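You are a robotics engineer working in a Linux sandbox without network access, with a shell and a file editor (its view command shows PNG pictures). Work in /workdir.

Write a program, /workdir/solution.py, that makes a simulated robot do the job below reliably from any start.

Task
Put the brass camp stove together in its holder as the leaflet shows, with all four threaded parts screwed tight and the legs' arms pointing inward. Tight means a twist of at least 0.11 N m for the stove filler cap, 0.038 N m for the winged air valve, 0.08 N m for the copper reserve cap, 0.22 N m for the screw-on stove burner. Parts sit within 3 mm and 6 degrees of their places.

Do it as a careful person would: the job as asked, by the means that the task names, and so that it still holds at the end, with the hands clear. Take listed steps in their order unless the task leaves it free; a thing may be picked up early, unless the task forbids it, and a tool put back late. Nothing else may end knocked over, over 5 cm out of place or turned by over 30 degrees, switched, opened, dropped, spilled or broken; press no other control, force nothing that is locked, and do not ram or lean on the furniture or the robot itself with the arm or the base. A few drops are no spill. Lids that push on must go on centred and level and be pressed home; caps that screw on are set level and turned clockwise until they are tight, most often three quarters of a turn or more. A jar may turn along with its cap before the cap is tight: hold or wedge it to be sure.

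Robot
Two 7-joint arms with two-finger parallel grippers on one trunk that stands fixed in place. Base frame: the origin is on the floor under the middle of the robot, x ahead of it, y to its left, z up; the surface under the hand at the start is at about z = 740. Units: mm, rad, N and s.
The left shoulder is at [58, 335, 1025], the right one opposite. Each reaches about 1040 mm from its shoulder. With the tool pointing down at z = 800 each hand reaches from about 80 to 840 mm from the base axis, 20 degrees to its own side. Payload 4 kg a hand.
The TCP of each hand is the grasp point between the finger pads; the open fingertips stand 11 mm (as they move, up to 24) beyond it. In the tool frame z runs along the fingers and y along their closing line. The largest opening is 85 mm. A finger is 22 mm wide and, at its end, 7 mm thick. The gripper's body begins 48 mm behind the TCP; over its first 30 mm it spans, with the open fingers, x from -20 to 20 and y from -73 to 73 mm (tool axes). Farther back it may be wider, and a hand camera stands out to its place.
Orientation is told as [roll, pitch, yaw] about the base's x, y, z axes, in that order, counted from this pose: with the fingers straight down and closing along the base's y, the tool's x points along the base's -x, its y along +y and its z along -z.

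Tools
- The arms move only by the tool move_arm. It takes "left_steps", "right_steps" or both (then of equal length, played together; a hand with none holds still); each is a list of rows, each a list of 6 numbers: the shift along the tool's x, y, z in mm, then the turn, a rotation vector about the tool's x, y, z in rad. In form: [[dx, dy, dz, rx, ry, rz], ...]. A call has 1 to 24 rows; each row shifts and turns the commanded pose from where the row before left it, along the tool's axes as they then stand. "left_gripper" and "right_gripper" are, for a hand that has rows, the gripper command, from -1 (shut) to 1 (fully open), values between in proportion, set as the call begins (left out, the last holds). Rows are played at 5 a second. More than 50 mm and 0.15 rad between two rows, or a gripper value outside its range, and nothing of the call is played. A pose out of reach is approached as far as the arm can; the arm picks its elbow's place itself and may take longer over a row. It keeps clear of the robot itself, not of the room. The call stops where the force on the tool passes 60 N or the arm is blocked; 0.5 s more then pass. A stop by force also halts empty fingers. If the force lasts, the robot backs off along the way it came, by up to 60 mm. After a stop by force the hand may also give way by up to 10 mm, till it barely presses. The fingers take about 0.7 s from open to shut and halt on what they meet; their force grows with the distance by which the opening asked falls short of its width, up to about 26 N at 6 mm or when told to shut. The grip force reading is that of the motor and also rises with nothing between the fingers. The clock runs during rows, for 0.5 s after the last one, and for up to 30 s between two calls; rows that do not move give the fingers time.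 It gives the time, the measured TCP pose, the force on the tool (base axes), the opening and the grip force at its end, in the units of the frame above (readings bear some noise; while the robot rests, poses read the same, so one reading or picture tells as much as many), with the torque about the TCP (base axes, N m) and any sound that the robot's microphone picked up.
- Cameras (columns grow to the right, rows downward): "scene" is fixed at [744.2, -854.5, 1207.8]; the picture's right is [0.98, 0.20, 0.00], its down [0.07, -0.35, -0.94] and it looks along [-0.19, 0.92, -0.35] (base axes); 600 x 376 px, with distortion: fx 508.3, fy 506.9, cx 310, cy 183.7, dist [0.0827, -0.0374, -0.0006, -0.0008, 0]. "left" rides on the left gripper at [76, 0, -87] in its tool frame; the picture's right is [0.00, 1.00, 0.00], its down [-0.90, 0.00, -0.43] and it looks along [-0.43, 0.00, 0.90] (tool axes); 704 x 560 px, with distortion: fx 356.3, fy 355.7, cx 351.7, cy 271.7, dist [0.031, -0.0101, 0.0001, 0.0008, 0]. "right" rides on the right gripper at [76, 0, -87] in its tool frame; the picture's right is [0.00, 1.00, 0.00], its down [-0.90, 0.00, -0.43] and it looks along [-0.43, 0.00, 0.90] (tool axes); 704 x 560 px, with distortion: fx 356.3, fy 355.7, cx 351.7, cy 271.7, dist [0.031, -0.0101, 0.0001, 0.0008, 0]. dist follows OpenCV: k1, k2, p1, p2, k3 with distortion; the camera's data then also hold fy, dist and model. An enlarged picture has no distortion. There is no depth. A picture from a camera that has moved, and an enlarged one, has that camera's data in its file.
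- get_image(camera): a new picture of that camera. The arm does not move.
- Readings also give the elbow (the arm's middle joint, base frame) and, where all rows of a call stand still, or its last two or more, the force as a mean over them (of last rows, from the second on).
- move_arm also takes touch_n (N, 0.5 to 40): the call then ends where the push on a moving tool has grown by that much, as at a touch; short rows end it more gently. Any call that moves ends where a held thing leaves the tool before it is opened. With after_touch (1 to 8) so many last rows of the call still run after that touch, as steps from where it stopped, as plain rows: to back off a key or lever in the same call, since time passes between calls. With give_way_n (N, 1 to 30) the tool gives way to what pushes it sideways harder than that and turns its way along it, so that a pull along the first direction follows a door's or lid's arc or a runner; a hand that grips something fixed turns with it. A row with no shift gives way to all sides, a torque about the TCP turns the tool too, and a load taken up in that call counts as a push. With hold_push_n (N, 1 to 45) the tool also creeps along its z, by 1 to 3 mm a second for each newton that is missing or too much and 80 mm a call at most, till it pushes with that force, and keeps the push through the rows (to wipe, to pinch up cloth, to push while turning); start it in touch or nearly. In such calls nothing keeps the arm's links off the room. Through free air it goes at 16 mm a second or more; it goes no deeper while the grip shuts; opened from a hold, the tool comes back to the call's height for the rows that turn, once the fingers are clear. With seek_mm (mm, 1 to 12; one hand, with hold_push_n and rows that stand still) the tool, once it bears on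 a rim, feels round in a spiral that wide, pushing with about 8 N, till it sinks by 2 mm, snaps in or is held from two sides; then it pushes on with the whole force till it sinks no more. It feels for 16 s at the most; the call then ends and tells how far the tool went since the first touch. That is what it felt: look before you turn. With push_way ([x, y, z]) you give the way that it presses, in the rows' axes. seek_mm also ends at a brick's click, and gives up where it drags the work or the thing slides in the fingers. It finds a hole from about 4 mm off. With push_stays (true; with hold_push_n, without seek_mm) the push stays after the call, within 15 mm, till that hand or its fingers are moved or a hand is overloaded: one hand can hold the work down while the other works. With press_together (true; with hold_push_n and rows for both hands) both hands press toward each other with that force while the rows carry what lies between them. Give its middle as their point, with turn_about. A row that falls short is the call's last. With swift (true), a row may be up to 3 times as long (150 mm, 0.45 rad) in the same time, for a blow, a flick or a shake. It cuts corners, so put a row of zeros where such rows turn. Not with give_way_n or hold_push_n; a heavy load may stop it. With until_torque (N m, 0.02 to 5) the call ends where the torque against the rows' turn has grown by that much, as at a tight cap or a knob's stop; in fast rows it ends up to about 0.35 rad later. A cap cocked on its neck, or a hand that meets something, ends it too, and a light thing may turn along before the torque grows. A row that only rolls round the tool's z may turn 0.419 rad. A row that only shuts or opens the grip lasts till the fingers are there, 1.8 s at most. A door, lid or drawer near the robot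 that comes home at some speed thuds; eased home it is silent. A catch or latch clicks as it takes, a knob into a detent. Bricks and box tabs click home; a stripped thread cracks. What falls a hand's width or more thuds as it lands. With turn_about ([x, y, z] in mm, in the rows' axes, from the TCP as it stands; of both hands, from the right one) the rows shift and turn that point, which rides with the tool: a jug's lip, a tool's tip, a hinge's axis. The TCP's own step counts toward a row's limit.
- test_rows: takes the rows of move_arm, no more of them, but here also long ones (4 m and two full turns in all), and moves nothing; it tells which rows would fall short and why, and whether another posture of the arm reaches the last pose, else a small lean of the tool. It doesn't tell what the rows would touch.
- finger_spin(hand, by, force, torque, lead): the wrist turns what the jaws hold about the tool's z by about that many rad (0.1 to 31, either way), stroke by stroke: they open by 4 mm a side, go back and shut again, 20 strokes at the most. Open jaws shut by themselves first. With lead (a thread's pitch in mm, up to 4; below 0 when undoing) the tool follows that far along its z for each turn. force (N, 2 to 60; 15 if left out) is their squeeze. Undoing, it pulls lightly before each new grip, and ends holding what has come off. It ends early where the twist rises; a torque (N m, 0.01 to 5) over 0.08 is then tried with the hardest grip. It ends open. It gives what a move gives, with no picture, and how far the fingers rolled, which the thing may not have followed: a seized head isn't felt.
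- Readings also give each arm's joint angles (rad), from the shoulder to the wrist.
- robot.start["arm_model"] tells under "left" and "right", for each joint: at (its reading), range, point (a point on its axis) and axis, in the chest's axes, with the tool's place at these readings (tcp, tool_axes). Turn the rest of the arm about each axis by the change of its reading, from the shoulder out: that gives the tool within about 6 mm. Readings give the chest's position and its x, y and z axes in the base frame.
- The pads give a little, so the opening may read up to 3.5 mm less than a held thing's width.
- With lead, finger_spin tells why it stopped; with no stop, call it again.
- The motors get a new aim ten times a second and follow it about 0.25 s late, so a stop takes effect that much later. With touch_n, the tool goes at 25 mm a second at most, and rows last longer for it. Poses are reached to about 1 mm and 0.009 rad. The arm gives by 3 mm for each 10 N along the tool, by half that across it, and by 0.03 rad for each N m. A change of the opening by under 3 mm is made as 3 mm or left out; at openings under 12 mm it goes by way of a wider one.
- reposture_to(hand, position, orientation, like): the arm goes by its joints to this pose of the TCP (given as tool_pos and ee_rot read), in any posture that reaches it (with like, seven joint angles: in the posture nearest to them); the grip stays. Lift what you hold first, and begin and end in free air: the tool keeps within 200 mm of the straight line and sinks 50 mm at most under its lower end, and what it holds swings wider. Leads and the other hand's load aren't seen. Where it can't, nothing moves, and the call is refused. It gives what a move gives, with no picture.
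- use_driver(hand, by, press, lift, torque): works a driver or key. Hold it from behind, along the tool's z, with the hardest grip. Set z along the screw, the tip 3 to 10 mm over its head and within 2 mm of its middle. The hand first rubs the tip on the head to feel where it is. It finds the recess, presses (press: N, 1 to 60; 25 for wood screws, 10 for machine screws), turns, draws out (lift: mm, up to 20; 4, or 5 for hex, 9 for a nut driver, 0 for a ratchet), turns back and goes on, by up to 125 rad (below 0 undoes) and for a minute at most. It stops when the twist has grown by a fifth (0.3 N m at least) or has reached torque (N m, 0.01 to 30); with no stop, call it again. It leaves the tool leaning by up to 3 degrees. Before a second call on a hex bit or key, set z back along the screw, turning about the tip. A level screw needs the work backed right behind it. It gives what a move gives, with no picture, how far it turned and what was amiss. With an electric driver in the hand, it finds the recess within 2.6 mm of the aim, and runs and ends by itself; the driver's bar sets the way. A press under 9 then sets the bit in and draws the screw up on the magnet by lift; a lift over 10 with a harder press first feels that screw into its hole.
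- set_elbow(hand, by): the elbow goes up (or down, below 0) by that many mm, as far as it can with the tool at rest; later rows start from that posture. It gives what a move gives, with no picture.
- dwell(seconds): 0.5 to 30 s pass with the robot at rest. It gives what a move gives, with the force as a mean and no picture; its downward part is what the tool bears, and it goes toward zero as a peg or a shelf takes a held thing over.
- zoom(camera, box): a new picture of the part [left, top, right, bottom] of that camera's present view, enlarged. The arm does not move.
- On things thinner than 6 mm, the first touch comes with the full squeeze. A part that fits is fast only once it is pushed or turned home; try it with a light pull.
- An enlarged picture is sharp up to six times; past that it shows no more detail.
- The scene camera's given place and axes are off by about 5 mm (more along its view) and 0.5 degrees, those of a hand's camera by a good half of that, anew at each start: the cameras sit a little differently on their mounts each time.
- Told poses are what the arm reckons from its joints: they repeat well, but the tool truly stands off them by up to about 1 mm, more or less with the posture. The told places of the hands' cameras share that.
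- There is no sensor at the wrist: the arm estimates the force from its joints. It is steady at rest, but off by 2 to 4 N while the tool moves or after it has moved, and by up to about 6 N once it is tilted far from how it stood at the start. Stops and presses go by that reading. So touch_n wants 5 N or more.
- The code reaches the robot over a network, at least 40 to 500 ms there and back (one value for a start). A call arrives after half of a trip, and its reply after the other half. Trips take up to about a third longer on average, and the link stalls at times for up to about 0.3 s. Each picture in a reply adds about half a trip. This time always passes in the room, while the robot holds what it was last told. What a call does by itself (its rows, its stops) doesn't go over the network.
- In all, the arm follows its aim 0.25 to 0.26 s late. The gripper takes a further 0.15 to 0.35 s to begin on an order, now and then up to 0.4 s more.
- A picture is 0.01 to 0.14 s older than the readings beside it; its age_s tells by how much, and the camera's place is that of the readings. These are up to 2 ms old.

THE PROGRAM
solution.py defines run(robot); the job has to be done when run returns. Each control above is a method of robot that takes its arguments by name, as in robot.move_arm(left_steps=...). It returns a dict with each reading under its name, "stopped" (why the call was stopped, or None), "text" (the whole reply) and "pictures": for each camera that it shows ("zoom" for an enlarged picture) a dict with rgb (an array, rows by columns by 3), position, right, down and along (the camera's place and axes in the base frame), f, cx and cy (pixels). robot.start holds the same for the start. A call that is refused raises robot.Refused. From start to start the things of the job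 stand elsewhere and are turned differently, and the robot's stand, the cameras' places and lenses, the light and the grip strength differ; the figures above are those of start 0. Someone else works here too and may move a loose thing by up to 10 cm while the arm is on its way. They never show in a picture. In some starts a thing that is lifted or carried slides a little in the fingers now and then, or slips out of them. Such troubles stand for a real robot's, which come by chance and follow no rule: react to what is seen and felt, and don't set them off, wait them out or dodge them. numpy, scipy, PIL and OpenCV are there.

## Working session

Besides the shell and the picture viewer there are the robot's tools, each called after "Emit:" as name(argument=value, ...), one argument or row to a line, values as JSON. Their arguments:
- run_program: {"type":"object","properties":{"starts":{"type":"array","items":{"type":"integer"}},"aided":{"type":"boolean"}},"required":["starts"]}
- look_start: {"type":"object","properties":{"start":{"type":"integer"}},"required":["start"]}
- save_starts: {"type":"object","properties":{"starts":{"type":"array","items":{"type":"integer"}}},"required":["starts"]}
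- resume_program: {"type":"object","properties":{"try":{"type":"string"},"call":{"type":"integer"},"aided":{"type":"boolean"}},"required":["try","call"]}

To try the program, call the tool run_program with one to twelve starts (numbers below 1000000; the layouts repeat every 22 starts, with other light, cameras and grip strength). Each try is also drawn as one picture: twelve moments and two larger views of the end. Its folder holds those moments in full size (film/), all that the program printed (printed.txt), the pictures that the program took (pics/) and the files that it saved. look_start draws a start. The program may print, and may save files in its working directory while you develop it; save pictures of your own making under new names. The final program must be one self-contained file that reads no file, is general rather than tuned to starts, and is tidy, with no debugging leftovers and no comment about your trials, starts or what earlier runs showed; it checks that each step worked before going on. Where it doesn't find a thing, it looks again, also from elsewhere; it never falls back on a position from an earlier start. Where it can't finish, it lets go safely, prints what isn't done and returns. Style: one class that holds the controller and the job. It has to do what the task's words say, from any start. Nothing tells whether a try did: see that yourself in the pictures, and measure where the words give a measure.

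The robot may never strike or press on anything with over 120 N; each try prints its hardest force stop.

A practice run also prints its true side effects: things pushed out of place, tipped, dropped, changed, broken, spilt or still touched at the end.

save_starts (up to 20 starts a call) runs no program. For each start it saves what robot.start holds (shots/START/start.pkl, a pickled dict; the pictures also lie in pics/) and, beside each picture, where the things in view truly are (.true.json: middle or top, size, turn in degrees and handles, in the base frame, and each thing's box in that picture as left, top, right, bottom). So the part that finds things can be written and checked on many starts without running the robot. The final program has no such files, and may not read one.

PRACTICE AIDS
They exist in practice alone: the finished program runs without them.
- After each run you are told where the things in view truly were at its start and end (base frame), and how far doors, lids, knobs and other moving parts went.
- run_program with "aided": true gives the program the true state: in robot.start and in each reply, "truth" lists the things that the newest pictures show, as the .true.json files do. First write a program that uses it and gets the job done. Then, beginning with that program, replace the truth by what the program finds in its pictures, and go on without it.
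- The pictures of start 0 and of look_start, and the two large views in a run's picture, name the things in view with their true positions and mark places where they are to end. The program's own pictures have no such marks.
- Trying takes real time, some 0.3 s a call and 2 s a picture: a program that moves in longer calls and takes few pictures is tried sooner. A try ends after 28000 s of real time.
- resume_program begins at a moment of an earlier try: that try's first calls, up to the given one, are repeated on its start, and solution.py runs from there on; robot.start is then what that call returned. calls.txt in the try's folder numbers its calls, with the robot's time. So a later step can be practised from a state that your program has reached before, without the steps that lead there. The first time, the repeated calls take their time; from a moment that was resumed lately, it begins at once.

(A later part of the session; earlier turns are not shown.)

```bash
cd /workdir; sed -n 340,700p src/50_job.py
```

```text
    def plan(self, part):
        """The next move of a part: onto a free seat of its kind, else to where it can be taken better, else None."""
        kind, arms, solids = part.kind, self.arms(part), self.obstacles(part)
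        pose = grounded(kind, part.pose, self.fixtures)
        most = 400 if kind is LEG else 80 if pose[2, 2] > .8 else 34
        for other in (each for each in self.parts if each.kind is kind and not each.done):
            seat = seat_goal(kind, self.body @ other.seat)
            move = plan_move(arms, kind, pose, [(seat, most)], solids)
            if move:
                part.seat, other.seat = other.seat, part.seat
                return move
        spots = free_spots(kind, self.body, self.marks, solids)
        goals = [aside_goal(arms, kind, spots, solids, [*part.lain, pose])] if len(spots) else []
        goals.append(rack_goal(part.hole) if kind is LEG else seat)
        return plan_move(arms, kind, pose, [(goal, 400) for goal in goals], solids)

    def reach_for(self, part, tool, opening):
        """Brings the open fingers round a part, after a last look at it, and gives the corrected tool pose."""
        kind = part.kind
        self.grip(min(opening, self.opening()))
        self.travel(tool @ BACK)
        self.grip(opening)
        view = self.look(apply(part.pose, kind.shape.middle), kind.size + 14)
        turn_shows = len(kind.rolls) < 7 or part.pose[2, 2] < .9
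        found = fit(kind.shape, part.pose, [view], (2, 2, .6, .3, .3, 2 * turn_shows), (1.2, .8, .5, .3, .25),
                    self.obstacles(part))
        if found.share < .25 or gap_between(found.pose, part.pose) > 4:
            raise RuntimeError("it is no longer where it was")
        tool, part.pose = found.pose @ np.linalg.inv(part.pose) @ tool, found.pose
        self.play([tool @ frame((0, 0, -30))], 10)
        self.play([tool], 4, touch_n=7)
        if gap_between(self.tool(), tool) > 3:
            self.play([tool @ BACK], 15)
            raise RuntimeError("the fingers met something on the way to it")
        self.settle(tool)
        return tool

    def pick(self, part, move):
        """Takes hold of a part and lifts it; a leg is first stood upright, lest it jam in its hole."""
        self.use(move.hand)
        part.pose = grounded(part.kind, part.pose, self.fixtures)
        tool = self.reach_for(part, move.tool, move.width + 2 * move.gap)
        tips = apply(tool, lattice((-11, 11), (-move.width / 2, move.width / 2), [fingertip(move.width)]))
        if move.width < 30 and (tips - ground(self.fixtures, tips))[:, 2].min() < 2:
            if self.play([shifted(tool, -Z * 5)], .7, touch_n=5):
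                self.play([shifted(self.tool(), Z * 1.2)])
        self.grip(0)
        if not -4 < self.opening() - move.width < 2:
            self.let_go(move.width + 2 * move.gap)
            raise RuntimeError("the fingers did not close on it as they should")
        part.in_hand = squeezed(np.linalg.inv(move.end) @ move.place, np.linalg.inv(self.tool()) @ part.pose)
        part.width, self.held = move.width, part
        if part.kind is LEG and part.pose[2, 2] > .99:
            self.settle(plumb(part.pose, 10) @ np.linalg.inv(part.in_hand))
        self.taken_at = self.tool()
        self.play([shifted(self.tool(), Z * 32)], 10)

    def let_go(self, opening):
        """Opens the fingers and draws them back."""
        if self.held:
            self.held.pose, self.held = self.tool() @ self.held.in_hand, None
        self.grip(opening)
        self.taken_at = None
        self.play([self.tool() @ BACK], 15)

    def holding(self, move, place):
        """The tool pose that brings the held part to a place, turned about its axis as the move had it."""
        tool = place @ np.linalg.inv(self.held.in_hand)
        if self.held.kind.thread or len(self.held.kind.rolls) > 2 or not move.goal.final:
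            rolls = range(0, 360, 3) if self.held.kind.thread and move.goal.final else self.held.kind.rolls
            tools = [place @ turned(Z, roll) @ np.linalg.inv(self.held.in_hand) for roll in rolls]
            tool = min(tools, key=lambda each: turn_size(each, move.end))
        return tool

    def has_room(self, tool):
        return clearance(self.hand, tool[None], hand_balls(self.opening()), self.obstacles())[0] > -.7

    def feel_in(self, tool, seek):
        """If the held part has caught on a rim above this tool pose, feels round for the way in."""
        if self.tool()[2, 3] - tool[2, 3] > 2.2:
            self.rows(np.zeros((3, 6)), hold_push_n=8, seek_mm=seek, push_way=(-self.tool()[2, :3]).tolist())
            x, y, z = (self.tool() - tool)[:3, 3]
            tool = shifted(tool, np.array([x, y, 0]) / max(np.hypot(x, y), 1))
            self.play([shifted(tool, Z * (z + .5))], 2)
            self.play([shifted(tool, -Z * 3)], 2, touch_n=5)

    def set_down(self, tool, opening):
        """Lowers what the fingers hold until it rests, about at this tool pose, and lets go."""
        self.travel(shifted(tool, Z * 25))
        if not self.play([shifted(tool, Z * 5)], 10, touch_n=7):
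            self.play([shifted(tool, -Z * 4)], .8, touch_n=5)
        if self.held and self.held.kind is LEG and (tool @ self.held.in_hand)[2, 2] > .99:
            self.feel_in(tool, 4)
        self.let_go(opening)

    def put_aside(self, move):
        """Sets the held part down on the table, for a better grasp; as planned if it has turned too far in the hand."""
        kind = self.held.kind
        self.travel(shifted(move.end, Z * 28))
        self.refit_held([self.look(apply(self.tool() @ self.held.in_hand, kind.shape.middle), kind.size + 18)])
        tool = self.holding(move, move.place)
        fits = self.has_room(shifted(tool, Z * 3)) and posture(self.hand, tool[None]).slack[0] > 0
        self.set_down(tool if fits else move.end, move.width + 2 * move.gap)

    def put_on(self, move):
        """Sets the held part on its seat, after a look at how it is held and where the body stands."""
        part, kind = self.held, self.held.kind
        on_body = np.linalg.inv(self.body) @ move.place
        for seek in (3, 4, 6):
            self.travel(shifted(self.holding(move, self.body @ on_body), Z * move.goal.rise))
            pose = self.tool() @ part.in_hand
            views = [self.look((2 * apply(pose, kind.shape.middle) + self.body[:3, 3] + Z * 66) / 3, 75),
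                     self.side_view(pose, kind)]
            self.refit_held(views)
            self.refit_body(views)
            tool = self.holding(move, self.body @ on_body)
            if not self.has_room(tool):
                raise RuntimeError("the hand has no room the way it holds it")
            above = shifted(tool, Z * (kind.mouth + 3 - on_body[2, 3]))
            if not self.play([above], 10, touch_n=7):
                self.settle(above)
                self.play([shifted(tool, -Z * 3)], 2 if move.goal.rise < 40 else 4, touch_n=5)
            self.feel_in(tool, seek)
            if self.tool()[2, 3] - tool[2, 3] < 3:
                return self.let_go(move.width + 2 * move.gap)
            self.play([shifted(self.tool(), Z * (above[2, 3] + 5 - self.tool()[2, 3]))], 4)
        raise RuntimeError("it does not go onto its seat")

    def straighten(self, part):
        """Pinches the arm of a leg that stands in its socket, which turns it inward, and presses the leg home."""
        self.use(self.handiest(part.pose[:3, 3]))
        seat = self.body @ part.seat
        above = max(self.misfit(part)[1], 0)
        middle = apply(seat, (19, 0, 115 + above + fingertip(5)))
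        tools = np.array([attitude(heading(seat[:3, 0]) + way, 0, middle) for way in (0, 180)])
        tool = tools[np.argmin(effort(self.hand, tools, self.tool()) + 99 * (posture(self.hand, tools).slack < .03))]
        self.grip(28)
        self.travel(tool @ BACK)
        self.play([tool], 5, touch_n=7)
        self.settle(tool)
        self.grip(0)
        self.play([shifted(tool, -Z * (above + 1))], 1.5, touch_n=5)
        self.let_go(24)

    def wrist_twist(self):
        return self.reply[self.hand + "_joint angles"][6] * SIDES[self.hand]

    def wrist_moment(self):
        return self.reply[self.hand + "_moment"][2]

    def twist(self, by, lead=0.0, pace=.25, **options):
        """Rolls the tool clockwise about its own axis; tells how far it got."""
        count, start = int(np.ceil(abs(by) / pace)), heading(self.tool()[:3, 0])
        self.rows([(0, 0, lead * by / count, 0, 0, by / count)] * count, **options)
        rolled = np.radians(start - heading(self.tool()[:3, 0]))
        return (rolled + .5) % (2 * np.pi) - .5

    def regrip(self, centre, opening, turn, period):
        """Opens, winds the wrist back by turn and as many periods as it can, and shuts; gives the idle moment."""
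        self.grip(opening)
        turn -= period * np.floor((self.wrist_twist() + turn + 2.4) / period)
        goal = attitude(heading(-self.tool()[:3, 0]) - np.degrees(turn), 0, centre)
        if abs(turn) > .2:
            self.twist(turn, pace=.4)
        self.play([goal], 5)
        idle = self.wrist_moment()
        self.grip(0)
        return idle

    def twist_borne(self, kind, steps, idle):
        """Turns on by small steps until the part resists well, opens, and gives the twist that this took off."""
        felt = [idle]
        for _ in range(steps):
            self.twist(.035 if kind is VALVE else .07, pace=.04)
            felt.append(self.wrist_moment())
            if felt[-1] > np.median(felt[:-1]) + kind.thread.tight + .28:
                break
        self.grip(self.opening() + 10)
        return felt[-1] - self.wrist_moment()

    def screw(self, part):
        """Turns a part that sits on its thread clockwise and tells whether it got tight.

        The pads slip on a round cap well above the twist asked for. The valve is run down by the ends of
        its wing, where they slip too, and is then tightened by the wing's faces.
        """
        kind, width, winged = part.kind, part.kind.holds[0].width, part.kind is VALVE
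        self.use(self.handiest(part.pose[:3, 3]))
        part.pose = plumb(part.pose)
        above, lead = max(self.misfit(part)[1], 0), kind.thread.pitch / (2 * np.pi)
        centre = twisting_centre(self.hand, kind, part.pose, above, self.obstacles(part))
        yaws = heading(part.pose[:3, 1]) + np.array([0, 180]) if winged else ANY_ROLL
        tools = np.array([attitude(yaw, 0, centre) for yaw in yaws])
        arm = posture(self.hand, tools)
        tool = tools[np.argmin(abs(arm.wrist_angles[:, 2] + 1.3) + effort(self.hand, tools, self.tool()) / 4)]
        centre, idle = self.reach_for(part, tool, width + 10)[:3, 3], self.wrist_moment()
        self.grip(0)
        self.rows([(0, 0, 1, 0, 0, 0)])
        rolled, blind, tight = 0, (above + (-1 if winged else 1)) / lead, False
        while not tight and rolled < above / lead + 16:
            here = centre - Z * min(rolled * lead + .7, above + .3)
            if self.wrist_twist() > 1.7 or self.opening() > width + 4:
                idle = self.regrip(here, width + 10, 0, np.pi if winged else .1)
            stroke = min(2.4 - self.wrist_twist(), 1.25 if winged else 4.8)
            if rolled < blind:
                rolled += max(self.twist(min(stroke, max(blind - rolled, .5)), lead), .3)
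            else:
                rolled += max(self.twist(stroke, lead, until_torque=.24), .3)
            flipped = self.opening() < width - 4
            if flipped and not winged:
                break
            if winged and (self.reply["stopped"] or flipped):
                idle = self.regrip(here, width + 10, 0 if flipped else 1.15, np.pi)
                tight = self.twist_borne(kind, 42 if flipped else 20, idle) > kind.thread.tight + .15
                if not tight:
                    self.regrip(here, width + 10, np.pi / 2, np.pi)
            elif self.reply["stopped"]:
                tight = self.twist_borne(kind, 4, idle) > kind.thread.tight + .02
        part.pose = frame(part.pose[:3, 3] - Z * above) @ turned(Z, heading(self.tool()[:3, 0]))
        self.let_go(width + 10)
        return tight

    def misfit(self, part):
        """How far a part is from its seat: sideways and upward (mm), tilted and turned (degrees)."""
        off = np.linalg.inv(self.body @ part.seat) @ part.pose
        period = 360 / len(part.kind.rolls) if part.kind in (LEG, RING) else 1e-6
        return (np.linalg.norm(apply(off, part.kind.shape.middle)[:2]), off[2, 3], angle(off[:3, 2], Z),
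                abs((heading(off[:3, 0]) + period / 2) % period - period / 2))

    def seated(self, part, play):
        """Tells whether a part is down on its seat and, unless a thread centres it, within play of the middle."""
        aside, above, tilt, turn = self.misfit(part)
        if part.kind.thread:
            return aside < 4 and -3 < above < 1.7
        return aside < play and abs(above) < 2.5 and tilt < 5 and turn < 4.5

    def recover(self):
        """After a setback: sets down what is still between the fingers and draws the hand clear."""
        if self.taken_at is not None and self.opening() > 2:
            try:
                self.set_down(self.taken_at, self.opening() + 10)
            except RuntimeError:
                if self.opening() > 2:
                    self.play([shifted(self.tool(), -Z * (self.tool()[2, 3] - TABLE))], 5, touch_n=5)
        if self.held or self.opening() < 2 or self.reply[self.hand + "_grasp_force"] > 8:
            self.let_go(self.opening() + 12)
        self.taken_at = None

    def advance(self, part):
        """Moves a loose part onto its seat, or one step toward that."""
        move = self.plan(part)
        if move is None:
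            raise RuntimeError("there is no way to take hold of it")
        self.pick(part, move)
        part.lain.append(part.pose)
        (self.put_on if move.goal.final else self.put_aside)(move)

    def mount(self, part):
        """Brings one part onto its seat and tightens it, with a look at it after every move."""
        kind, screwed = part.kind, 0
        for attempt in range(18):
            try:
                self.locate(part)
                aside, above, tilt, _ = self.misfit(part)
                play = min(1.3 + .4 * attempt, 2.6) if kind in (WINDSHIELD, RING) else 2.6
                if self.seated(part, play) and (not kind.thread or part.tight or screwed > 2):
                    part.done = True
                    return
                if screwed > 4:
                    break
                set_level = kind.thread and aside < 2.8 and above < kind.thread.run + 2.5 and tilt < 6
                if set_level or screwed and aside < 8:
                    screwed += 1
                    part.tight = self.screw(part)
                elif kind is LEG and aside < 6 and above < 18 and tilt < 8:
                    self.straighten(part)
                else:
                    self.advance(part)
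            except RuntimeError as setback:
                print(f"Setback with the {kind.name}: {setback}.")
                part.failures.append((self.hand, self.aim))
                self.recover()
        raise LookupError(f"the {kind.name} could not be brought onto its seat")

    def review(self):
        """Looks over the finished stove and notes any outer part that has left its seat."""
        self.use(self.handiest(self.body[:3, 3]))
        points = apply(self.body, lattice((-50, 50), (-50, 50), [175]))
        views = list(self.look_round(points, 125, (150, 210), 2)) + [self.side_view(self.parts[-1].pose, RING)]
        self.refit_body(views)
        for part in self.parts:
            if part.kind in (WINDSHIELD, LEG, RING):
                others = self.obstacles(part)
                found = fit(part.kind.shape, part.pose, views, (1, 1, .5, 1, 1, 1.5), (.8, .5, .4), others)
                part.pose = found.pose
                part.done = found.share > .3 and self.seated(part, 3)

    def withdraw(self):
        """Lets go of everything and parks both arms."""
        try:
            self.recover()
            for hand in SIDES:
                self.use(hand)
        except RuntimeError as setback:
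            print(f"The arms could not be parked: {setback}.")

    def run(self):
        try:
            self.survey()
            for part in self.parts:
                self.mount(part)
            self.review()
        except (LookupError, RuntimeError) as trouble:
            print(f"Stopped: {trouble}.")
        self.withdraw()
        missing = [f"{'making sure of the twist on' if part.done else 'seating'} the {part.kind.name}"
                   for part in self.parts if not part.done or part.kind.thread and not part.tight]
        print("Not done: " + ", ".join(missing) + "." if missing else "The stove is put together.")


def run(robot):
    StoveJob(robot).run()
```

```bash
cd /workdir; cat src/35_grasp.py; cat dev/laydown.py dev/laymix.py dev/wrap.py
```

```text
# ---------------------------------------------------------------- choosing grasps

BACK = frame((0, 0, -45))


def grips(kind, hold):
    """Tool poses in a part's frame that put the pads on this hold, with their tilts and how poorly they hold.

    Those that point the same way form a family, for which the best of them stands as leader.
    """
    tip, tools, rows, leaders = fingertip(hold.width), [], [], []
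    offsets = lattice(spread(12, 1.5 if hold.cover < 5 else 3), [0], np.arange(-8.0, 32) - tip)
    line = np.outer(np.arange(*hold.band, .5) + .25 - np.mean(hold.band), Z)
    fingers = lattice(spread(11, 2.2), np.array([-1, 1]) * (hold.width / 2 + 1.5), np.arange(tip, -44, -2.5))
    room = np.vstack([fingers, lattice(spread(18, 3), spread(30, 5), [-44])])
    for tilt in hold.tilts:
        lean = turned(Y, tilt) @ POINTING_DOWN
        x, _, z = (line @ lean[:3, :3] - offsets[:, None]).T
        inside = np.min([11 - abs(x), tip - z, z - tip + PAD_LENGTH], axis=0)
        cover, firm = (np.clip(inside / margin, 0, 1).sum(0) / 2 for margin in (1.5, 4))
        good = np.flatnonzero(cover >= hold.cover)
        good = good[distance(kind.shape.solids, apply(hold.frames[0] @ lean, room + offsets[good, None])).min(1) > .9]
        poor = 6 * hold.cover / firm[good] + abs(offsets[good, 0]) / 5 + (offsets[good, 2] + tip + 8) / 12
        for at in hold.frames if len(good) else []:
            tools += [at @ lean @ frame(offset) for offset in offsets[good]]
            rows += [(abs(tilt), hold.cost + cost, len(leaders)) for cost in poor]
            leaders.append(tools[poor.argmin() - len(good)])
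    tilts, costs, family = np.transpose(rows)
    return Record(tools=np.array(tools), tilts=tilts, costs=costs, family=family.astype(int), leaders=np.array(leaders))


def open_balls(width, gap):
    """The room that the fingers need to close on this width, from a gap at each side."""
    balls = hand_balls(width + 2 * gap)
    balls[:, 2] += fingertip(width) - fingertip(width + 2 * gap)
    balls[balls[:, 3] >= 10, 3] += 3
    return balls


def approach_slack(hand, tools, rise):
    """How well the arm reaches each tool pose, from behind and from above."""
    return np.min([posture(hand, poses).slack for poses in (tools, tools @ BACK, shifted(tools, Z * rise))], axis=0)


def arm_costs(arm, site, tools, solids):
    """For each grip on each pose of a site: the cost of the hand's lean and of the arm's reach and room."""
    up = site.poses[:, 2] @ tools
    lean = np.degrees(np.arccos(np.clip(-up[..., 2], -1, 1)))
    table = np.where((lean < site.lean) & (abs(up[..., 1]) < .6), (lean / 28) ** 3 + 30 * abs(up[..., 1]), np.inf)
    row, column = np.nonzero(np.isfinite(table))
    poses, balls = site.poses[column] @ tools[row], hand_balls(30)
    slack = approach_slack(arm.hand, poses, site.rise)
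    room = clearance(arm.hand, poses, balls[balls[:, 3] > 20], solids, 20)
    costs = .4 / (np.maximum(slack, 0) + .05) + (20 - room) / 4 + effort(arm.hand, poses, arm.start) / 3
    for failed in arm.failures:
        costs += 30 * np.exp(-(stride(poses, failed) / 60) ** 2)
    table[row, column] += np.where((slack > -.08) & (room > -8), costs, np.inf)
    return table + site.costs


def best_poses(hand, site, tools, table, budget, width, gap, solids):
    """For each grip: the cost and index of the site's best pose within the budget at which the fingers have room."""
    up = site.poses[:, 2] @ tools
    lowest = up[..., 3] + up[..., 2] * fingertip(width) - 11 * abs(up[..., 0]) - width / 2 * abs(up[..., 1])
    table = np.where(lowest > ground(solids, site.poses[:, :3, 3])[:, 2] + .7, table, np.inf)
    row, column = np.nonzero(table < np.minimum(budget - 2.8, np.sort(table)[:, :96][:, -1] + .01)[:, None])
    poses = site.poses[column] @ tools[row]
    index, balls = np.flatnonzero(approach_slack(hand, poses, site.rise) > .02), open_balls(width, gap)
    stages = (poses, .7), (poses @ BACK, 5), (shifted(poses, Z * site.rise), 2), (shifted(poses, Z * 4), 1.2)
    for moved, least in stages:
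        room = clearance(hand, moved[index], balls, solids, 5)
        index, room = index[room >= least], room[room >= least]
    exact = np.full(table.shape, np.inf)
    exact[row[index], column[index]] = table[row[index], column[index]] + 14 / room
    return exact.min(1), exact.argmin(1)


def choose_grasp(arm, kind, pose, goal, solids, limit):
    """The best way for an arm to take a part to one of the goal's poses, if one costs less than the limit."""
    best = None
    if len(kind.rolls) > 6:
        pose = pose @ turned(Z, heading(-pose[2]))
    pick = Record(poses=np.array([pose @ turned(Z, roll) for roll in kind.rolls]), costs=arm.extra, rise=30, lean=65)
    for hold in goal.holds:
        each = hold.grips = hold.grips or grips(kind, hold)
        take, leave = (arm_costs(arm, site, each.leaders, solids) for site in (pick, goal))
        for gap, penalty in ((6, 0), (3, 4)):
            costs = each.costs + penalty + goal.per_tilt * each.tilts
            least = leave.min(1)[each.family] + 2.8
            bound = costs + take.min(1)[each.family] + 2.8 + least
            order = np.argsort(bound)
            for rows in np.split(order, np.cumsum(np.minimum(2 * np.arange(1, len(order)), 64))):
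                if not len(rows) or bound[rows[0]] >= limit:
                    break
                tools, family = each.tools[rows], each.family[rows]
                first, picks = best_poses(arm.hand, pick, tools, take[family], limit - costs[rows] - least[rows],
                                          hold.width, gap, solids)
                if first.min() == np.inf:
                    continue
                second, places = best_poses(arm.hand, goal, tools, leave[family], limit - costs[rows] - first,
                                            hold.width, gap, solids)
                total = costs[rows] + first + second
                if total.min() < limit:
                    limit, at = total.min(), total.argmin()
                    best = Record(cost=limit, hand=arm.hand, width=hold.width, gap=gap, goal=goal,
                                  tool=pick.poses[picks[at]] @ tools[at], place=goal.poses[places[at]],
                                  end=goal.poses[places[at]] @ tools[at])
    return best


def plan_move(arms, kind, pose, goals, solids):
    """The best move of a part to one of the goals, each of which is listed with the most that it may cost."""
    best = None
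    for (goal, most), arm in itertools.product(goals, arms):
        best = choose_grasp(arm, kind, pose, goal, solids, min(most, best.cost) if best else most) or best
    return best


def seat_goal(kind, seat):
    """The poses in which a part may be let go on its seat."""
    lifts = [kind.thread.run] if kind.thread else np.unique(np.linspace(0, kind.drop, 4))
    rolls = ANY_ROLL if kind.thread else kind.rolls
    return Record(poses=np.array([seat @ frame((0, 0, lift)) @ turned(Z, roll) for lift in lifts for roll in rolls]),
                  costs=np.repeat(lifts, len(rolls)) / 2, rise=kind.mouth - kind.seats[0][2, 3] + 10 - lifts[0],
                  holds=kind.holds, lean=35 if kind.topples else 95, per_tilt=1.5, final=True)


def rack_goal(hole):
    """The poses in which a leg may be stood back in its hole in the rack, to be taken from above."""
    return Record(poses=np.array([hole @ turned(Z, roll) for roll in ANY_ROLL]), costs=0, rise=30,
                  holds=LEG.holds + LEG.spare, lean=95, per_tilt=0.0, final=False)


def resting(kind, tilt, roll):
    """The pose of a part that is so tilted toward x and rolled, with its lowest point on the plane z = 0."""
    turn = turned(Y, tilt) @ turned(Z, roll) @ frame(-kind.shape.middle)
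    return shifted(turn, -Z * apply(turn, kind.shape.points)[:, 2].min())


def onward_costs(arms, kind, bases, lean, solids):
    """How hard it is to come at each base again, with the hand leaning so far toward the base's x."""
    tools = np.array([frame(Z * 20) @ turned(Y, lean) @ attitude(yaw) for yaw in (0, 180)])
    site = Record(poses=bases, costs=-(lean / 28) ** 3, rise=30, lean=90)
    balls, costs = hand_balls(kind.holds[0].width + 12), np.full(len(bases), 50.0)
    links = np.vstack([balls[balls[:, 3] == 10] - (0, 0, back, 0) for back in (0, 25, 50)])
    for arm in arms:
        room = clearance(arm.hand, bases @ tools[0], links, solids, 18)
        costs = np.minimum(costs, arm_costs(arm, site, tools, solids).min(0) + (18 - room) ** 2 / 8)
    return costs


def has_footing(kind, poses, solids):
    """Tells for each pose whether all of the part lies over one flat top, with nothing in its way."""
    points = kind.shape.points[::len(kind.shape.points) // 40]
    points = points @ poses[:, :3, :3].transpose(0, 2, 1) + poses[:, None, :3, 3]
    under = ground(solids, points.reshape(-1, 3)).reshape(points.shape)
    return (np.ptp(under[..., 2], axis=1) == 0) & (distance(solids, under + Z * 10).min(1) > 7)


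def aside_goal(arms, kind, spots, solids, earlier):
    """The poses in which a part may be let go on the way; each costs what is then left to do.

    That is upright, or so little tilted and lifted that it still ends upright, or else as it can lie.
    Poses like the earlier ones of the part lead nowhere, and each detour costs more than the last.
    """
    detour = 12 + 6 * len(earlier)
    ways = [(kind.topples * share, drop, 0, detour * (1 + 2.5 * share ** 2 + drop / 12))
            for share in (0, .25, .5, .75) for drop in (0, 4) if kind.topples]
    ways += [(tilt, 0, min(tilt, 180 - tilt / 2) / 2, 3 * detour + (34 if tilt < 120 else 94))
             for tilt in {tilt for tilt, _ in kind.rests if tilt > 45 or kind is RING}]
    bases = np.array([frame(spot) @ turned(Z, way) for spot in spots for way in range(0, 360, 20)])
    onward = {lean: onward_costs(arms, kind, bases, lean, solids) for lean in {way[2] for way in ways}}
    roll, poses, costs = max(roll for _, roll in kind.rests), [], []
    for tilt, drop, lean, cost in ways:
        for side in (roll, roll + 180) if tilt else [roll]:
            poses += list(bases @ frame(Z * drop) @ resting(kind, tilt, side))
            costs += list(cost + onward[lean] + np.arange(len(bases)) // 18 / 2)
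    poses = np.array(poses)
    costs = np.where(has_footing(kind, poses, solids), costs, np.inf)
    for pose in earlier:
        costs += 80 * np.exp(-(gap_between(poses, pose) / 60) ** 2 - 2 * ((poses - pose)[:, :3, 2] ** 2).sum(1))
    return Record(poses=poses, costs=costs, rise=25, holds=kind.holds + kind.spare, lean=75, per_tilt=0.0, final=False)


def free_spots(kind, body, marks, solids, count=6):
    """Flat places among the marks on the table that have room round them and are well in reach."""
    spots = ground(solids, body[:3, 3] + lattice(spread(360, 12), spread(360, 12)))
    spots = spots[(beyond(marks, spots) < -12) & (distance(solids, spots + Z * 10) > 8)]
    rim, size = circle(15), min(kind.size, 46)
    edge = ground(solids, (spots[:, None] + (size + 3) * rim).reshape(-1, 3))[:, 2].reshape(len(spots), -1)
    spots = spots[(edge == spots[:, 2:]).all(1)]
    room = np.array([(distance(solids, spots[:, None] + (size + out) * rim + Z * (10 + out / 3)) > 7).mean(1)
                     for out in (-size / 2, 4, 16, 30, 50, 80, 120)])
    above = np.array([frame(spot + Z * 70) for spot in spots]).reshape(-1, 4, 4) @ attitude(180)
    reach = np.max([np.minimum(posture(hand, above).slack, .6) for hand in SIDES], axis=0)
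    scores = 2 * room.sum(0) + 6 * reach - np.linalg.norm(spots - body[:3, 3], axis=1) / 200
    return spots[peaks(scores * (room[:2].min(0) == 1) * (reach > .1), spots, 55, count)]


def twisting_centre(hand, kind, pose, run, solids):
    """The lowest place of the upright tool on a screwed part at which it can turn all round down the run."""
    hold = kind.holds[0]
    for depth in np.arange(hold.band[0], hold.band[1] - hold.cover):
        centre = pose[:3, 3] + Z * (depth + fingertip(hold.width))
        tools = np.array([attitude(yaw, 0, centre - Z * run) for yaw in ANY_ROLL])
        if clearance(hand, tools, open_balls(hold.width, 5), solids).min() > 2:
            return centre
    raise RuntimeError(f"no room to turn the {kind.name}")


def grounded(kind, pose, solids):
    """The pose of a part, set exactly on the top that it seems to rest on."""
    above = heights(kind, pose, solids)
    above = above[above > -4].min(initial=9)
    return shifted(pose, -Z * above * (abs(above) < 2.5))

# practice only: lets a part go once over the table, to try out picking it up from there
LAID = []
_put_on = StoveJob.put_on
def put_on(self, move):
    part = self.held
    if part.kind in LAY_KINDS and not any(part is p for p in LAID):
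        LAID.append(part)
        goal = shifted(move.end, Z * move.goal.rise)
        way = route(self.hand, self.tool(), goal, self.balls(), self.obstacles(), True)
        self.play(way[:max(1, int(len(way) * LAY_AT[len(LAID) % len(LAY_AT)]))])
        say(self, ' LAYDOWN', (self.tool() @ part.in_hand)[:3, 3])
        self.grip(part.width + 22); self.call('dwell', seconds=1); self.grip(0)
    return _put_on(self, move)
StoveJob.put_on = put_on
def _truth(self, part):
    for t in self.reply.get('truth') or []:
        if NAMES.get(t.get('name')) is part.kind: note('   truth', str(t)[:230])
wrap('plan', _truth)

# practice only: three kinds of part per start are let go once in mid-carry
_init = StoveJob.__init__
def init(self, robot):
    global LAY_KINDS, LAY_AT, UNTIL
    _init(self, robot)
    rng = np.random.default_rng(int(robot.start['pictures']['scene']['rgb'].sum()))
    pool = [FILLER, RESERVE, VALVE, CUP, BURNER, INNER, OUTER, WINDSHIELD]
    LAY_KINDS = [pool[i] for i in rng.choice(8, 3, replace=False, p=np.array([2, 2, 1, 3, 1, 3, 3, 3]) / 18)]
    LAY_AT = list(rng.uniform(.15, 1, 3)); UNTIL = 1 + max(ORDER.index(k) for k in LAY_KINDS)
    note('LAY', [k.name for k in LAY_KINDS])
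StoveJob.__init__ = init
TIME_LIMIT = 3000; STOP_AT_SETBACK = 9


# ================= development only
import re, pickle, time, traceback, base64, zlib
np.set_printoptions(precision=1, suppress=True, linewidth=200)
LOG = []; STATES = {}; RESUME = None; VERBOSE = False
NAMES = {'stove filler cap': FILLER, 'copper reserve cap': RESERVE, 'winged air valve': VALVE, 'spirit cup': CUP,
         'screw-on stove burner': BURNER, 'inner flame cap': INNER, 'black outer flame cap': OUTER,
         'stove windshield': WINDSHIELD, 'stove leg': LEG, 'iron pot ring': RING}
CALLS = [0]; TAG = ['']; T0 = time.time()
def wrap(name, before=None, after=None):
    old = getattr(StoveJob, name)
    def new(self, *a, **k):
        s = before(self, *a, **k) if before else None
        out = old(self, *a, **k)
        if after: after(self, out, s, *a, **k)
        return out
    setattr(StoveJob, name, new)
def rv(a, b): return np.degrees(turn_between(a, b))
import builtins
def note(*a):
    with open('log.txt', 'a') as f: builtins.print(*a, file=f)
def print(*a): note(*a); builtins.print(*a)
def say(self, *a): note(f"{CALLS[0]:4d} {self.reply['t']:5.0f}", *a)
def _count(self, *a, **k): CALLS[0] += 1
def _called(self, out, s, control, **a):
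    h = self.hand; opts = {k: v for k, v in a.items() if not k.endswith('steps') and k not in ('box', 'camera', 'push_way')}
    extra = [l for l in self.reply['text'].split('\n') if any(w in l for w in ('sound', 'felt', 'rolled', 'went', 'crack', 'thud', 'heard'))]
    if out or extra or VERBOSE or 'hold_push_n' in a or 'until_torque' in a or a.get('touch_n') == 5:
        say(self, '  ', *[f'{k[:5]}={v}' for k, v in opts.items()], self.tool()[:3, 3], 'F', np.array(self.reply[h + '_wrist_force']), 'Mz', self.reply[h + '_moment'][2], 'gap', self.opening(), re.sub(r'stopped in row (\d+) \(\w+ hand\): (.{0,24}).*', r'r\1 \2', out or ''), *[x[-40:] for x in extra])
wrap('call', _count, _called)
def _snapped(self, v, s, cam, box):
    LOG.append(dict(tag=TAG[0], call=CALLS[0], camera=cam, hand=self.hand, tool=self.tool(), opening=self.opening(), mount=self.mounts[cam], offset=self.offsets[cam], white=self.whites[cam], body=self.body,
                    held=self.held and (self.held.kind.name, self.held.in_hand), parts=[p.pose for p in self.parts], joints=self.reply[self.hand + '_joint angles']))
wrap('snap', None, _snapped)
def state(self):
    return dict(hand=self.hand, aim=self.aim, mounts=dict(self.mounts), offsets=dict(self.offsets), whites=dict(self.whites), body=self.body, fixtures=[vars(s) for s in self.fixtures], marks=self.marks, taken_at=self.taken_at,
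                lenses={h: dict(f=l.f, centre=l.centre, size=l.size) for h, l in self.lenses.items()},
                held=[i for i, p in enumerate(self.parts) if p is self.held], parts=[{k: v for k, v in vars(p).items() if k != 'kind'} for p in self.parts])
def _locate(self, part):
    STATES[CALLS[0]] = state(self); TAG[0] = part.kind.name; flush()
    say(self, '==', part.kind.name, f'real {time.time() - T0:.0f}')
    if self.reply['t'] > TIME_LIMIT: raise LookupError('TIME')
wrap('locate', _locate)
def _inspected(self, f, s, part, pose):
    old = part.pose; part.pose = f.pose; m = np.array(self.misfit(part)); part.pose = old
    say(self, ' found' if f.score > .4 else ' WEAK', self.hand[0], f.pose[:3, 3], f'tilt {angle(f.pose[:3, 2], Z):.1f}', *(['misfit', m] if m[0] < 15 else [f'moved {gap_between(pose, f.pose):.0f}']), LASTFIT)
wrap('inspect', None, _inspected)
LASTFIT = []
_closest = closest_fit
def closest_fit(kind, pose, views, others):
    f = _closest(kind, pose, views, others); LASTFIT[:] = [len(views), *(round(float(x), 2) for x in (f.score, f.share, f.tint)), *([] if f.sure else ['unsure'])]; return f
_hunt = hunt
def hunt(kind, *a):
    F = _hunt(kind, *a); note('hunt', kind.name, [(apply(f.pose, kind.shape.middle).round().astype(int).tolist(), round(float(f.promise), 2)) for f in F[:2]]); return F
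_large = find_large
def find_large(thing, colour, *a):
    F = _large(thing, colour, *a); note('large', colour, F[0].pose[:2, 3], f'{heading(F[0].pose[:3, 0]):.0f} {F[0].score:.2f}'); return F
wrap('calibrate', lambda self, h, e: TAG.__setitem__(0, 'cal'), lambda self, b, s, h, e: say(self, 'cal', h, b[:3, 3], (np.linalg.inv(CAMERA) @ self.mounts[h])[:3, 3], rv(CAMERA, self.mounts[h]), LASTSHARE))
LASTSHARE = []
_cal = calibrate
def calibrate(views, body, m):
    out = _cal(views, body, m); LASTSHARE[:] = [round(fit(BODY, out[0], [v], (.01,) * 6, (.4,)).share, 2) for v in views]; return out
wrap('straighten', lambda self, p: say(self, ' STRAIGHTEN'))
SETBACKS = [0]
def _recovered(self, o, s):
    SETBACKS[0] += 1
    if SETBACKS[0] == STOP_AT_SETBACK: raise LookupError('SETBACKS')
wrap('recover', lambda self: say(self, ' RECOVER', self.opening(), self.reply[self.hand + '_grasp_force']), _recovered)
wrap('review', lambda self: TAG.__setitem__(0, 'review'), lambda self, o, s: say(self, 'review', [np.array(self.misfit(p)) for p in self.parts[7:]]))
def _planned(self, p, s, *a):
    if p is None: return say(self, ' no plan')
    G = np.linalg.inv(p.place) @ p.end
    say(self, f" plan {p.hand[0]} {'seat' if p.goal.final else p.place[:3, 3]} {angle(p.place[:3, 2], Z):.0f} cost {p.cost:.0f} w {p.width:.0f} gap {p.gap} lean {angle(-p.tool[:3, 2], Z):.0f}/{angle(-p.end[:3, 2], Z):.0f} tip {apply(G, [0, 0, fingertip(p.width)])} {time.time() - s:.0f}s")
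wrap('plan', lambda *a: time.time(), _planned)
wrap('reach_for', lambda self, part, *a: part.pose, lambda self, t, s, part, *a: say(self, ' reach: part moved', (part.pose - s)[:3, 3], 'err', (self.tool() - t)[:3, 3]))
wrap('pick', None, lambda self, o, s, part, m: say(self, ' picked', self.opening()))
wrap('refit_held', lambda self, v: self.held.in_hand, lambda self, f, s, v: say(self, ' held', (self.held.in_hand - s)[:3, 3], np.degrees(Rotation.from_matrix(self.held.in_hand[:3, :3] @ s[:3, :3].T).as_rotvec()), f'{f.share:.2f} {f.count}'))
wrap('refit_body', lambda self, v: self.body, lambda self, f, s, v: say(self, ' body', (self.body - s)[:3, 3], f'{rv(s, self.body)[2]:.1f} {f.share:.2f} {f.count}'))
wrap('let_go', lambda self, o: self.held and say(self, ' let go at', (np.linalg.inv(self.body) @ self.tool() @ self.held.in_hand)[:3, 3]))
MZ = []
wrap('twist', None, lambda self, o, s, *a, **k: MZ.append(self.reply[self.hand + '_moment'][2]))
wrap('twist_borne', lambda *a: MZ.clear(), lambda self, o, s, k, n, idle: say(self, f' borne {o:.2f} idle {idle} open {self.wrist_moment()}', MZ[-6:], len(MZ)))
wrap('screw', None, lambda self, o, s, p: say(self, ' tight?', o))
wrap('unwind', lambda self: say(self, 'UNWIND', self.reply['stopped'], self.reply[self.hand + '_joint angles']))
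_route = route
def route(*a):
    w = _route(*a)
    if w is None: note('NO ROUTE', a[0], a[1][:3, 3], a[2][:3, 3], clearance(a[0], np.array(a[1:3]), a[3], a[4]), a[5])
    return w
def flush():
    pickle.dump(LOG, open('log.pkl', 'wb')); pickle.dump(STATES, open('states.pkl', 'wb'))
def restore(robot):
    call, S = pickle.loads(zlib.decompress(base64.b64decode(RESUME))); CALLS[0] = call
    job = StoveJob.__new__(StoveJob); job.robot, job.reply, job.still, job.held = robot, dict(robot.start), False, None
    job.parts = [Record(kind=kind, tight=True, lain=[], seat=kind.seats[ORDER[:i].count(kind)]) for i, kind in enumerate(ORDER)]
    for k, v in S.items():
        if k not in ('parts', 'held', 'fixtures'): setattr(job, k, v)
    job.fixtures = [Record(**s) for s in S['fixtures']]; job.lenses = {h: Record(**l) for h, l in S['lenses'].items()}
    for p, d in zip(job.parts, S['parts']): vars(p).update(d)
    if 'FIX' in globals(): FIX(job)
    return job
TAG[0] = 'over'; UNTIL = 12; STOP_AT_SETBACK = 8; TIME_LIMIT = 3200
_mount = StoveJob.mount
def mount(self, part):
    if not part.done:
        if [p is part for p in self.parts].index(True) >= UNTIL: raise LookupError('UNTIL')
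        _mount(self, part)
StoveJob.mount = mount
def run(robot):
    try:
        if RESUME and robot.start['t'] > 1: job = restore(robot); job.survey = lambda: None
        else: job = StoveJob(robot)
        job.run()
    except Exception:
        print(traceback.format_exc())
    flush(); print('calls', CALLS[0], 'real', round(time.time() - T0), 'sim', job.reply['t'])
```

```bash
cd /workdir; for s in 6 8 10 0 14; do echo "=== $s"; grep -n -A28 "LAYDOWN" runs/036_start$s/log.txt | tail -n 45 | cut -c1-170; done
```

```text
=== 6
65: 231   440  LAYDOWN [632.9 100.6 868.4]
66-Setback with the reserve cap: it slipped in the fingers.
67- 234   444  RECOVER 0.0 28.5
68- 236   447 == reserve cap real 885
69- 245   458  WEAK l [598.9 139.  811.6] tilt 23.3 misfit [ 7.1 -3.6 23.3  0. ] [3, 0.04, 0.22, 0.0]
70-hunt reserve cap [([547, 215, 766], 0.0), ([610, 13, 775], 0.0)]
71- 263   487  WEAK l [541.7 234.9 772.6] tilt 76.3 moved 30 [3, 0.05, 0.24, 0.0]
72- 272   504  WEAK l [614.8  26.1 763.2] tilt 21.0 moved 19 [3, 0.12, 0.5, 0.09, 'unsure']
73- 281   522  WEAK l [650.3 132.6 760.8] tilt 102.7 moved 19 [3, 0.09, 0.49, 0.01, 'unsure']
74- 292   548  WEAK l [566.8 232.6 764.6] tilt 65.0 moved 12 [3, 0.04, 0.22, 0.0]
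75-hunt reserve cap [([648, 33, 761], 0.0), ([516, 94, 760], 0.0)]
76- 338   625  WEAK r [639.9  25.3 759. ] tilt 77.4 moved 15 [3, 0.08, 0.38, 0.03, 'unsure']
77- 347   644  WEAK r [526.9 108.6 763.8] tilt 105.7 moved 27 [3, 0.08, 0.37, 0.02, 'unsure']
78- 347   644 UNWIND None [1.002, 0.637, 0.38, 2.159, 0.604, -0.403, 0.674]
79- 359   680  WEAK r [368.7 150.9 766.1] tilt 82.7 moved 15 [3, 0.03, 0.17, 0.0]
80- 368   697  WEAK r [360.5 200.4 761.1] tilt 75.5 moved 21 [3, 0.04, 0.21, 0.0]
81-Stopped: the reserve cap was not found.
82- 368   697  RECOVER 85.1 0.1
83-Not done: seating the reserve cap, seating the air valve, seating the spirit cup, seating the burner, seating the inner flame cap, seating the outer flame cap, seating
84-calls 369 real 1150 sim 703.7
=== 8
73: 262   486  LAYDOWN [619.6 103.5 875.1]
74-Setback with the reserve cap: it slipped in the fingers.
75- 265   491  RECOVER 0.0 17.1
76- 267   494 == reserve cap real 934
77- 276   506  WEAK l [582.6 145.4 815.1] tilt 27.6 misfit [ 8.3 -0.1 27.6  0. ] [3, 0.04, 0.22, 0.0]
78-hunt reserve cap [([655, 39, 765], 0.0), ([541, 242, 764], 0.0)]
79- 294   534  WEAK l [649.6  34.1 758.9] tilt 76.5 moved 15 [3, 0.06, 0.31, 0.01]
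80- 303   551  WEAK l [538.7 243.5 756. ] tilt 48.2 moved 13 [3, 0.06, 0.41, 0.0, 'unsure']
81- 312   568  WEAK l [614.3  23.6 759.9] tilt 96.8 moved 19 [3, 0.08, 0.38, 0.02]
82- 321   587  WEAK l [386.4  98.2 762.8] tilt 98.8 moved 18 [3, 0.09, 0.45, 0.03, 'unsure']
83-hunt reserve cap [([541, 348, 755], 0.0)]
84- 368   667  WEAK l [518.4 327.8 755.8] tilt 88.7 moved 37 [3, 0.04, 0.23, 0.0]
85-Stopped: the reserve cap was not found.
86- 368   667  RECOVER 12.0 0.1
87-Not done: seating the reserve cap, seating the air valve, seating the spirit cup, seating the burner, seating the inner flame cap, seating the outer flame cap, seating
88-calls 369 real 1124 sim 674.5
=== 10
63: 226   395  LAYDOWN [557.9  88.7 858.4]
64-Setback with the reserve cap: it slipped in the fingers.
65- 229   399  RECOVER 0.0 24.5
66- 231   402 == reserve cap real 798
67- 240   414  WEAK r [558.2  95.1 818.2] tilt 77.2 misfit [ 7.3  3.  77.2  0. ] [3, 0.04, 0.19, 0.0]
68-hunt reserve cap [([591, -18, 766], 0.0), ([353, 59, 766], 0.0)]
69- 258   442  WEAK r [592.2 -24.1 756.8] tilt 48.7 moved 12 [3, 0.08, 0.33, 0.05]
70- 267   460  WEAK r [356.2  53.1 761.4] tilt 89.2 moved 10 [3, 0.07, 0.36, 0.01]
71- 277   479  WEAK l [501.2 195.1 760.7] tilt 87.2 moved 19 [3, 0.06, 0.33, 0.0, 'unsure']
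72- 286   498  WEAK l [ 553.4 -109.3  765.8] tilt 83.5 moved 33 [3, 0.02, 0.09, 0.0]
73-hunt reserve cap [([484, 55, 760], 0.0), ([559, 145, 770], 0.0)]
74- 333   580  WEAK r [493.8  77.1 756.8] tilt 83.4 moved 32 [3, 0.08, 0.39, 0.02]
75- 342   601  WEAK r [577.9 159.5 757.5] tilt 95.5 moved 28 [3, 0.04, 0.24, 0.0]
76- 351   618  WEAK r [248.7 175.2 757.4] tilt 74.5 moved 9 [3, 0.02, 0.12, 0.0]
77- 361   646  WEAK r [346.   65.1 760.3] tilt 77.8 moved 13 [3, 0.09, 0.45, 0.04, 'unsure']
78-Stopped: the reserve cap was not found.
79- 361   646  RECOVER 12.0 0.1
80-Not done: seating the reserve cap, seating the air valve, seating the spirit cup, seating the burner, seating the inner flame cap, seating the outer flame cap, seating
81-calls 362 real 1067 sim 653.2
=== 0
144: 526   954  LAYDOWN [595.5  13.2 869.9]
145-Setback with the spirit cup: it slipped in the fingers.
146- 529   960  RECOVER 0.0 19.2
147- 531   962 == spirit cup real 1444
148- 540   976  WEAK r [593.7  12.5 829.7] tilt 88.7 moved 11 [3, 0.3, 0.33, 0.81]
149-hunt spirit cup [([690, -44, 773], 0.01), ([619, 204, 777], 0.01)]
150- 558  1011  WEAK r [682.7 -38.1 783.8] tilt 111.4 moved 11 [3, 0.07, 0.29, 0.05, 'unsure']
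151- 568  1037  WEAK l [613.3 192.9 777.8] tilt 113.5 moved 13 [3, 0.05, 0.25, 0.0, 'unsure']
152- 577  1056  WEAK l [669.  -30.3 755.1] tilt 103.3 moved 22 [3, 0.02, 0.31, 0.0, 'unsure']
153- 587  1083  WEAK l [528.1 113.  788.7] tilt 123.9 moved 28 [3, 0.04, 0.2, 0.0, 'unsure']
154-hunt spirit cup [([488, 354, 746], 0.01)]
155- 634  1166  WEAK l [479.9 355.  752.9] tilt 92.4 moved 15 [3, 0.02, 0.22, 0.0, 'unsure']
156-Stopped: the spirit cup was not found.
157- 634  1166  RECOVER 24.7 0.0
158-Not done: seating the spirit cup, seating the burner, seating the inner flame cap, seating the outer flame cap, seating the windshield, seating the leg, seating the l
159-calls 635 real 1657 sim 1173.9
=== 14
47: 205   430  LAYDOWN [625.8 -83.5 859.6]
48-Setback with the filler cap: it slipped in the fingers.
49- 208   435  RECOVER 0.0 20.3
50- 210   438 == filler cap real 869
51- 219   450  WEAK r [563.  -88.8 803. ] tilt 41.5 misfit [  3.1 -14.   41.5   0. ] [3, 0.29, 0.38, 0.77]
52-hunt filler cap [([468, 38, 772], 0.01), ([681, -32, 757], 0.01)]
53- 237   484  WEAK r [488.5  21.9 784.4] tilt 111.5 moved 32 [3, 0.03, 0.16, 0.01]
54- 246   501  WEAK r [673.5 -23.2 761. ] tilt 167.7 moved 16 [3, 0.02, 0.2, 0.0]
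55- 255   518  WEAK r [522.1  45.7 787.6] tilt 101.6 moved 33 [3, 0.02, 0.12, 0.0]
56- 264   535  WEAK r [ 821.5 -120.1  755.7] tilt 79.6 moved 18 [3, 0.02, 0.13, 0.0]
57-hunt filler cap [([573, -320, 755], 0.04), ([672, -65, 775], 0.01)]
58- 311   628  WEAK r [ 585.  -313.5  757.5] tilt 96.2 moved 5 [3, 0.37, 0.42, 0.8]
59- 321   653  WEAK r [677.5 -64.4 785.1] tilt 127.2 moved 2 [3, 0.09, 0.16, 0.33]
60- 330   671  WEAK r [517.2  27.1 771.9] tilt 131.9 moved 16 [3, 0.04, 0.19, 0.01]
61- 340   694  WEAK l [510.5 244.4 758.1] tilt 84.1 moved 32 [3, 0.03, 0.22, 0.01]
62-   truth {'name': 'stove filler cap', 'centre': [626.0, -83.0, 826.0], 'size': [26.0, 26.0, 22.0], 'yaw': -25.0, 'tilt': 0, 'foot_top_z': [815.0, 837.0]}
63- 340   694  plan r [ 663.  -230.9  764.6] 90 cost 148 w 22 gap 6 lean 16/0 tip [ 8.   9.  10.9] 17s
64- 350   730  reach: part moved [ 0.9 -1.3 -0. ] err [-0.5  0.1 -0.1]
65-Setback with the filler cap: the fingers did not close on it as they should.
66- 353   735  RECOVER 34.4 0.0
67- 353   735 == filler cap real 1184
68- 363   757  WEAK r [ 589.  -335.9  746.8] tilt 69.2 moved 24 [3, 0.34, 0.4, 0.77]
69-hunt filler cap [([569, -325, 751], 0.08), ([587, -334, 748], 0.04)]
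70- 382   797  WEAK r [ 568.1 -311.4  760.6] tilt 119.0 moved 7 [3, 0.35, 0.39, 0.73]
71- 392   822  WEAK r [ 581.2 -325.9  752.4] tilt 108.0 moved 1 [3, 0.27, 0.31, 0.68]
72- 401   839  WEAK r [ 570.6 -306.4  754.3] tilt 101.0 moved 9 [3, 0.34, 0.45, 0.58]
73- 410   856  WEAK r [ 567.  -310.1  763. ] tilt 118.6 moved 20 [3, 0.35, 0.39, 0.65]
74-hunt filler cap [([562, -312, 751], 0.06)]
75- 456   942  WEAK r [ 565.5 -310.2  744.6] tilt 16.5 moved 17 [3, 0.31, 0.34, 0.63]
```

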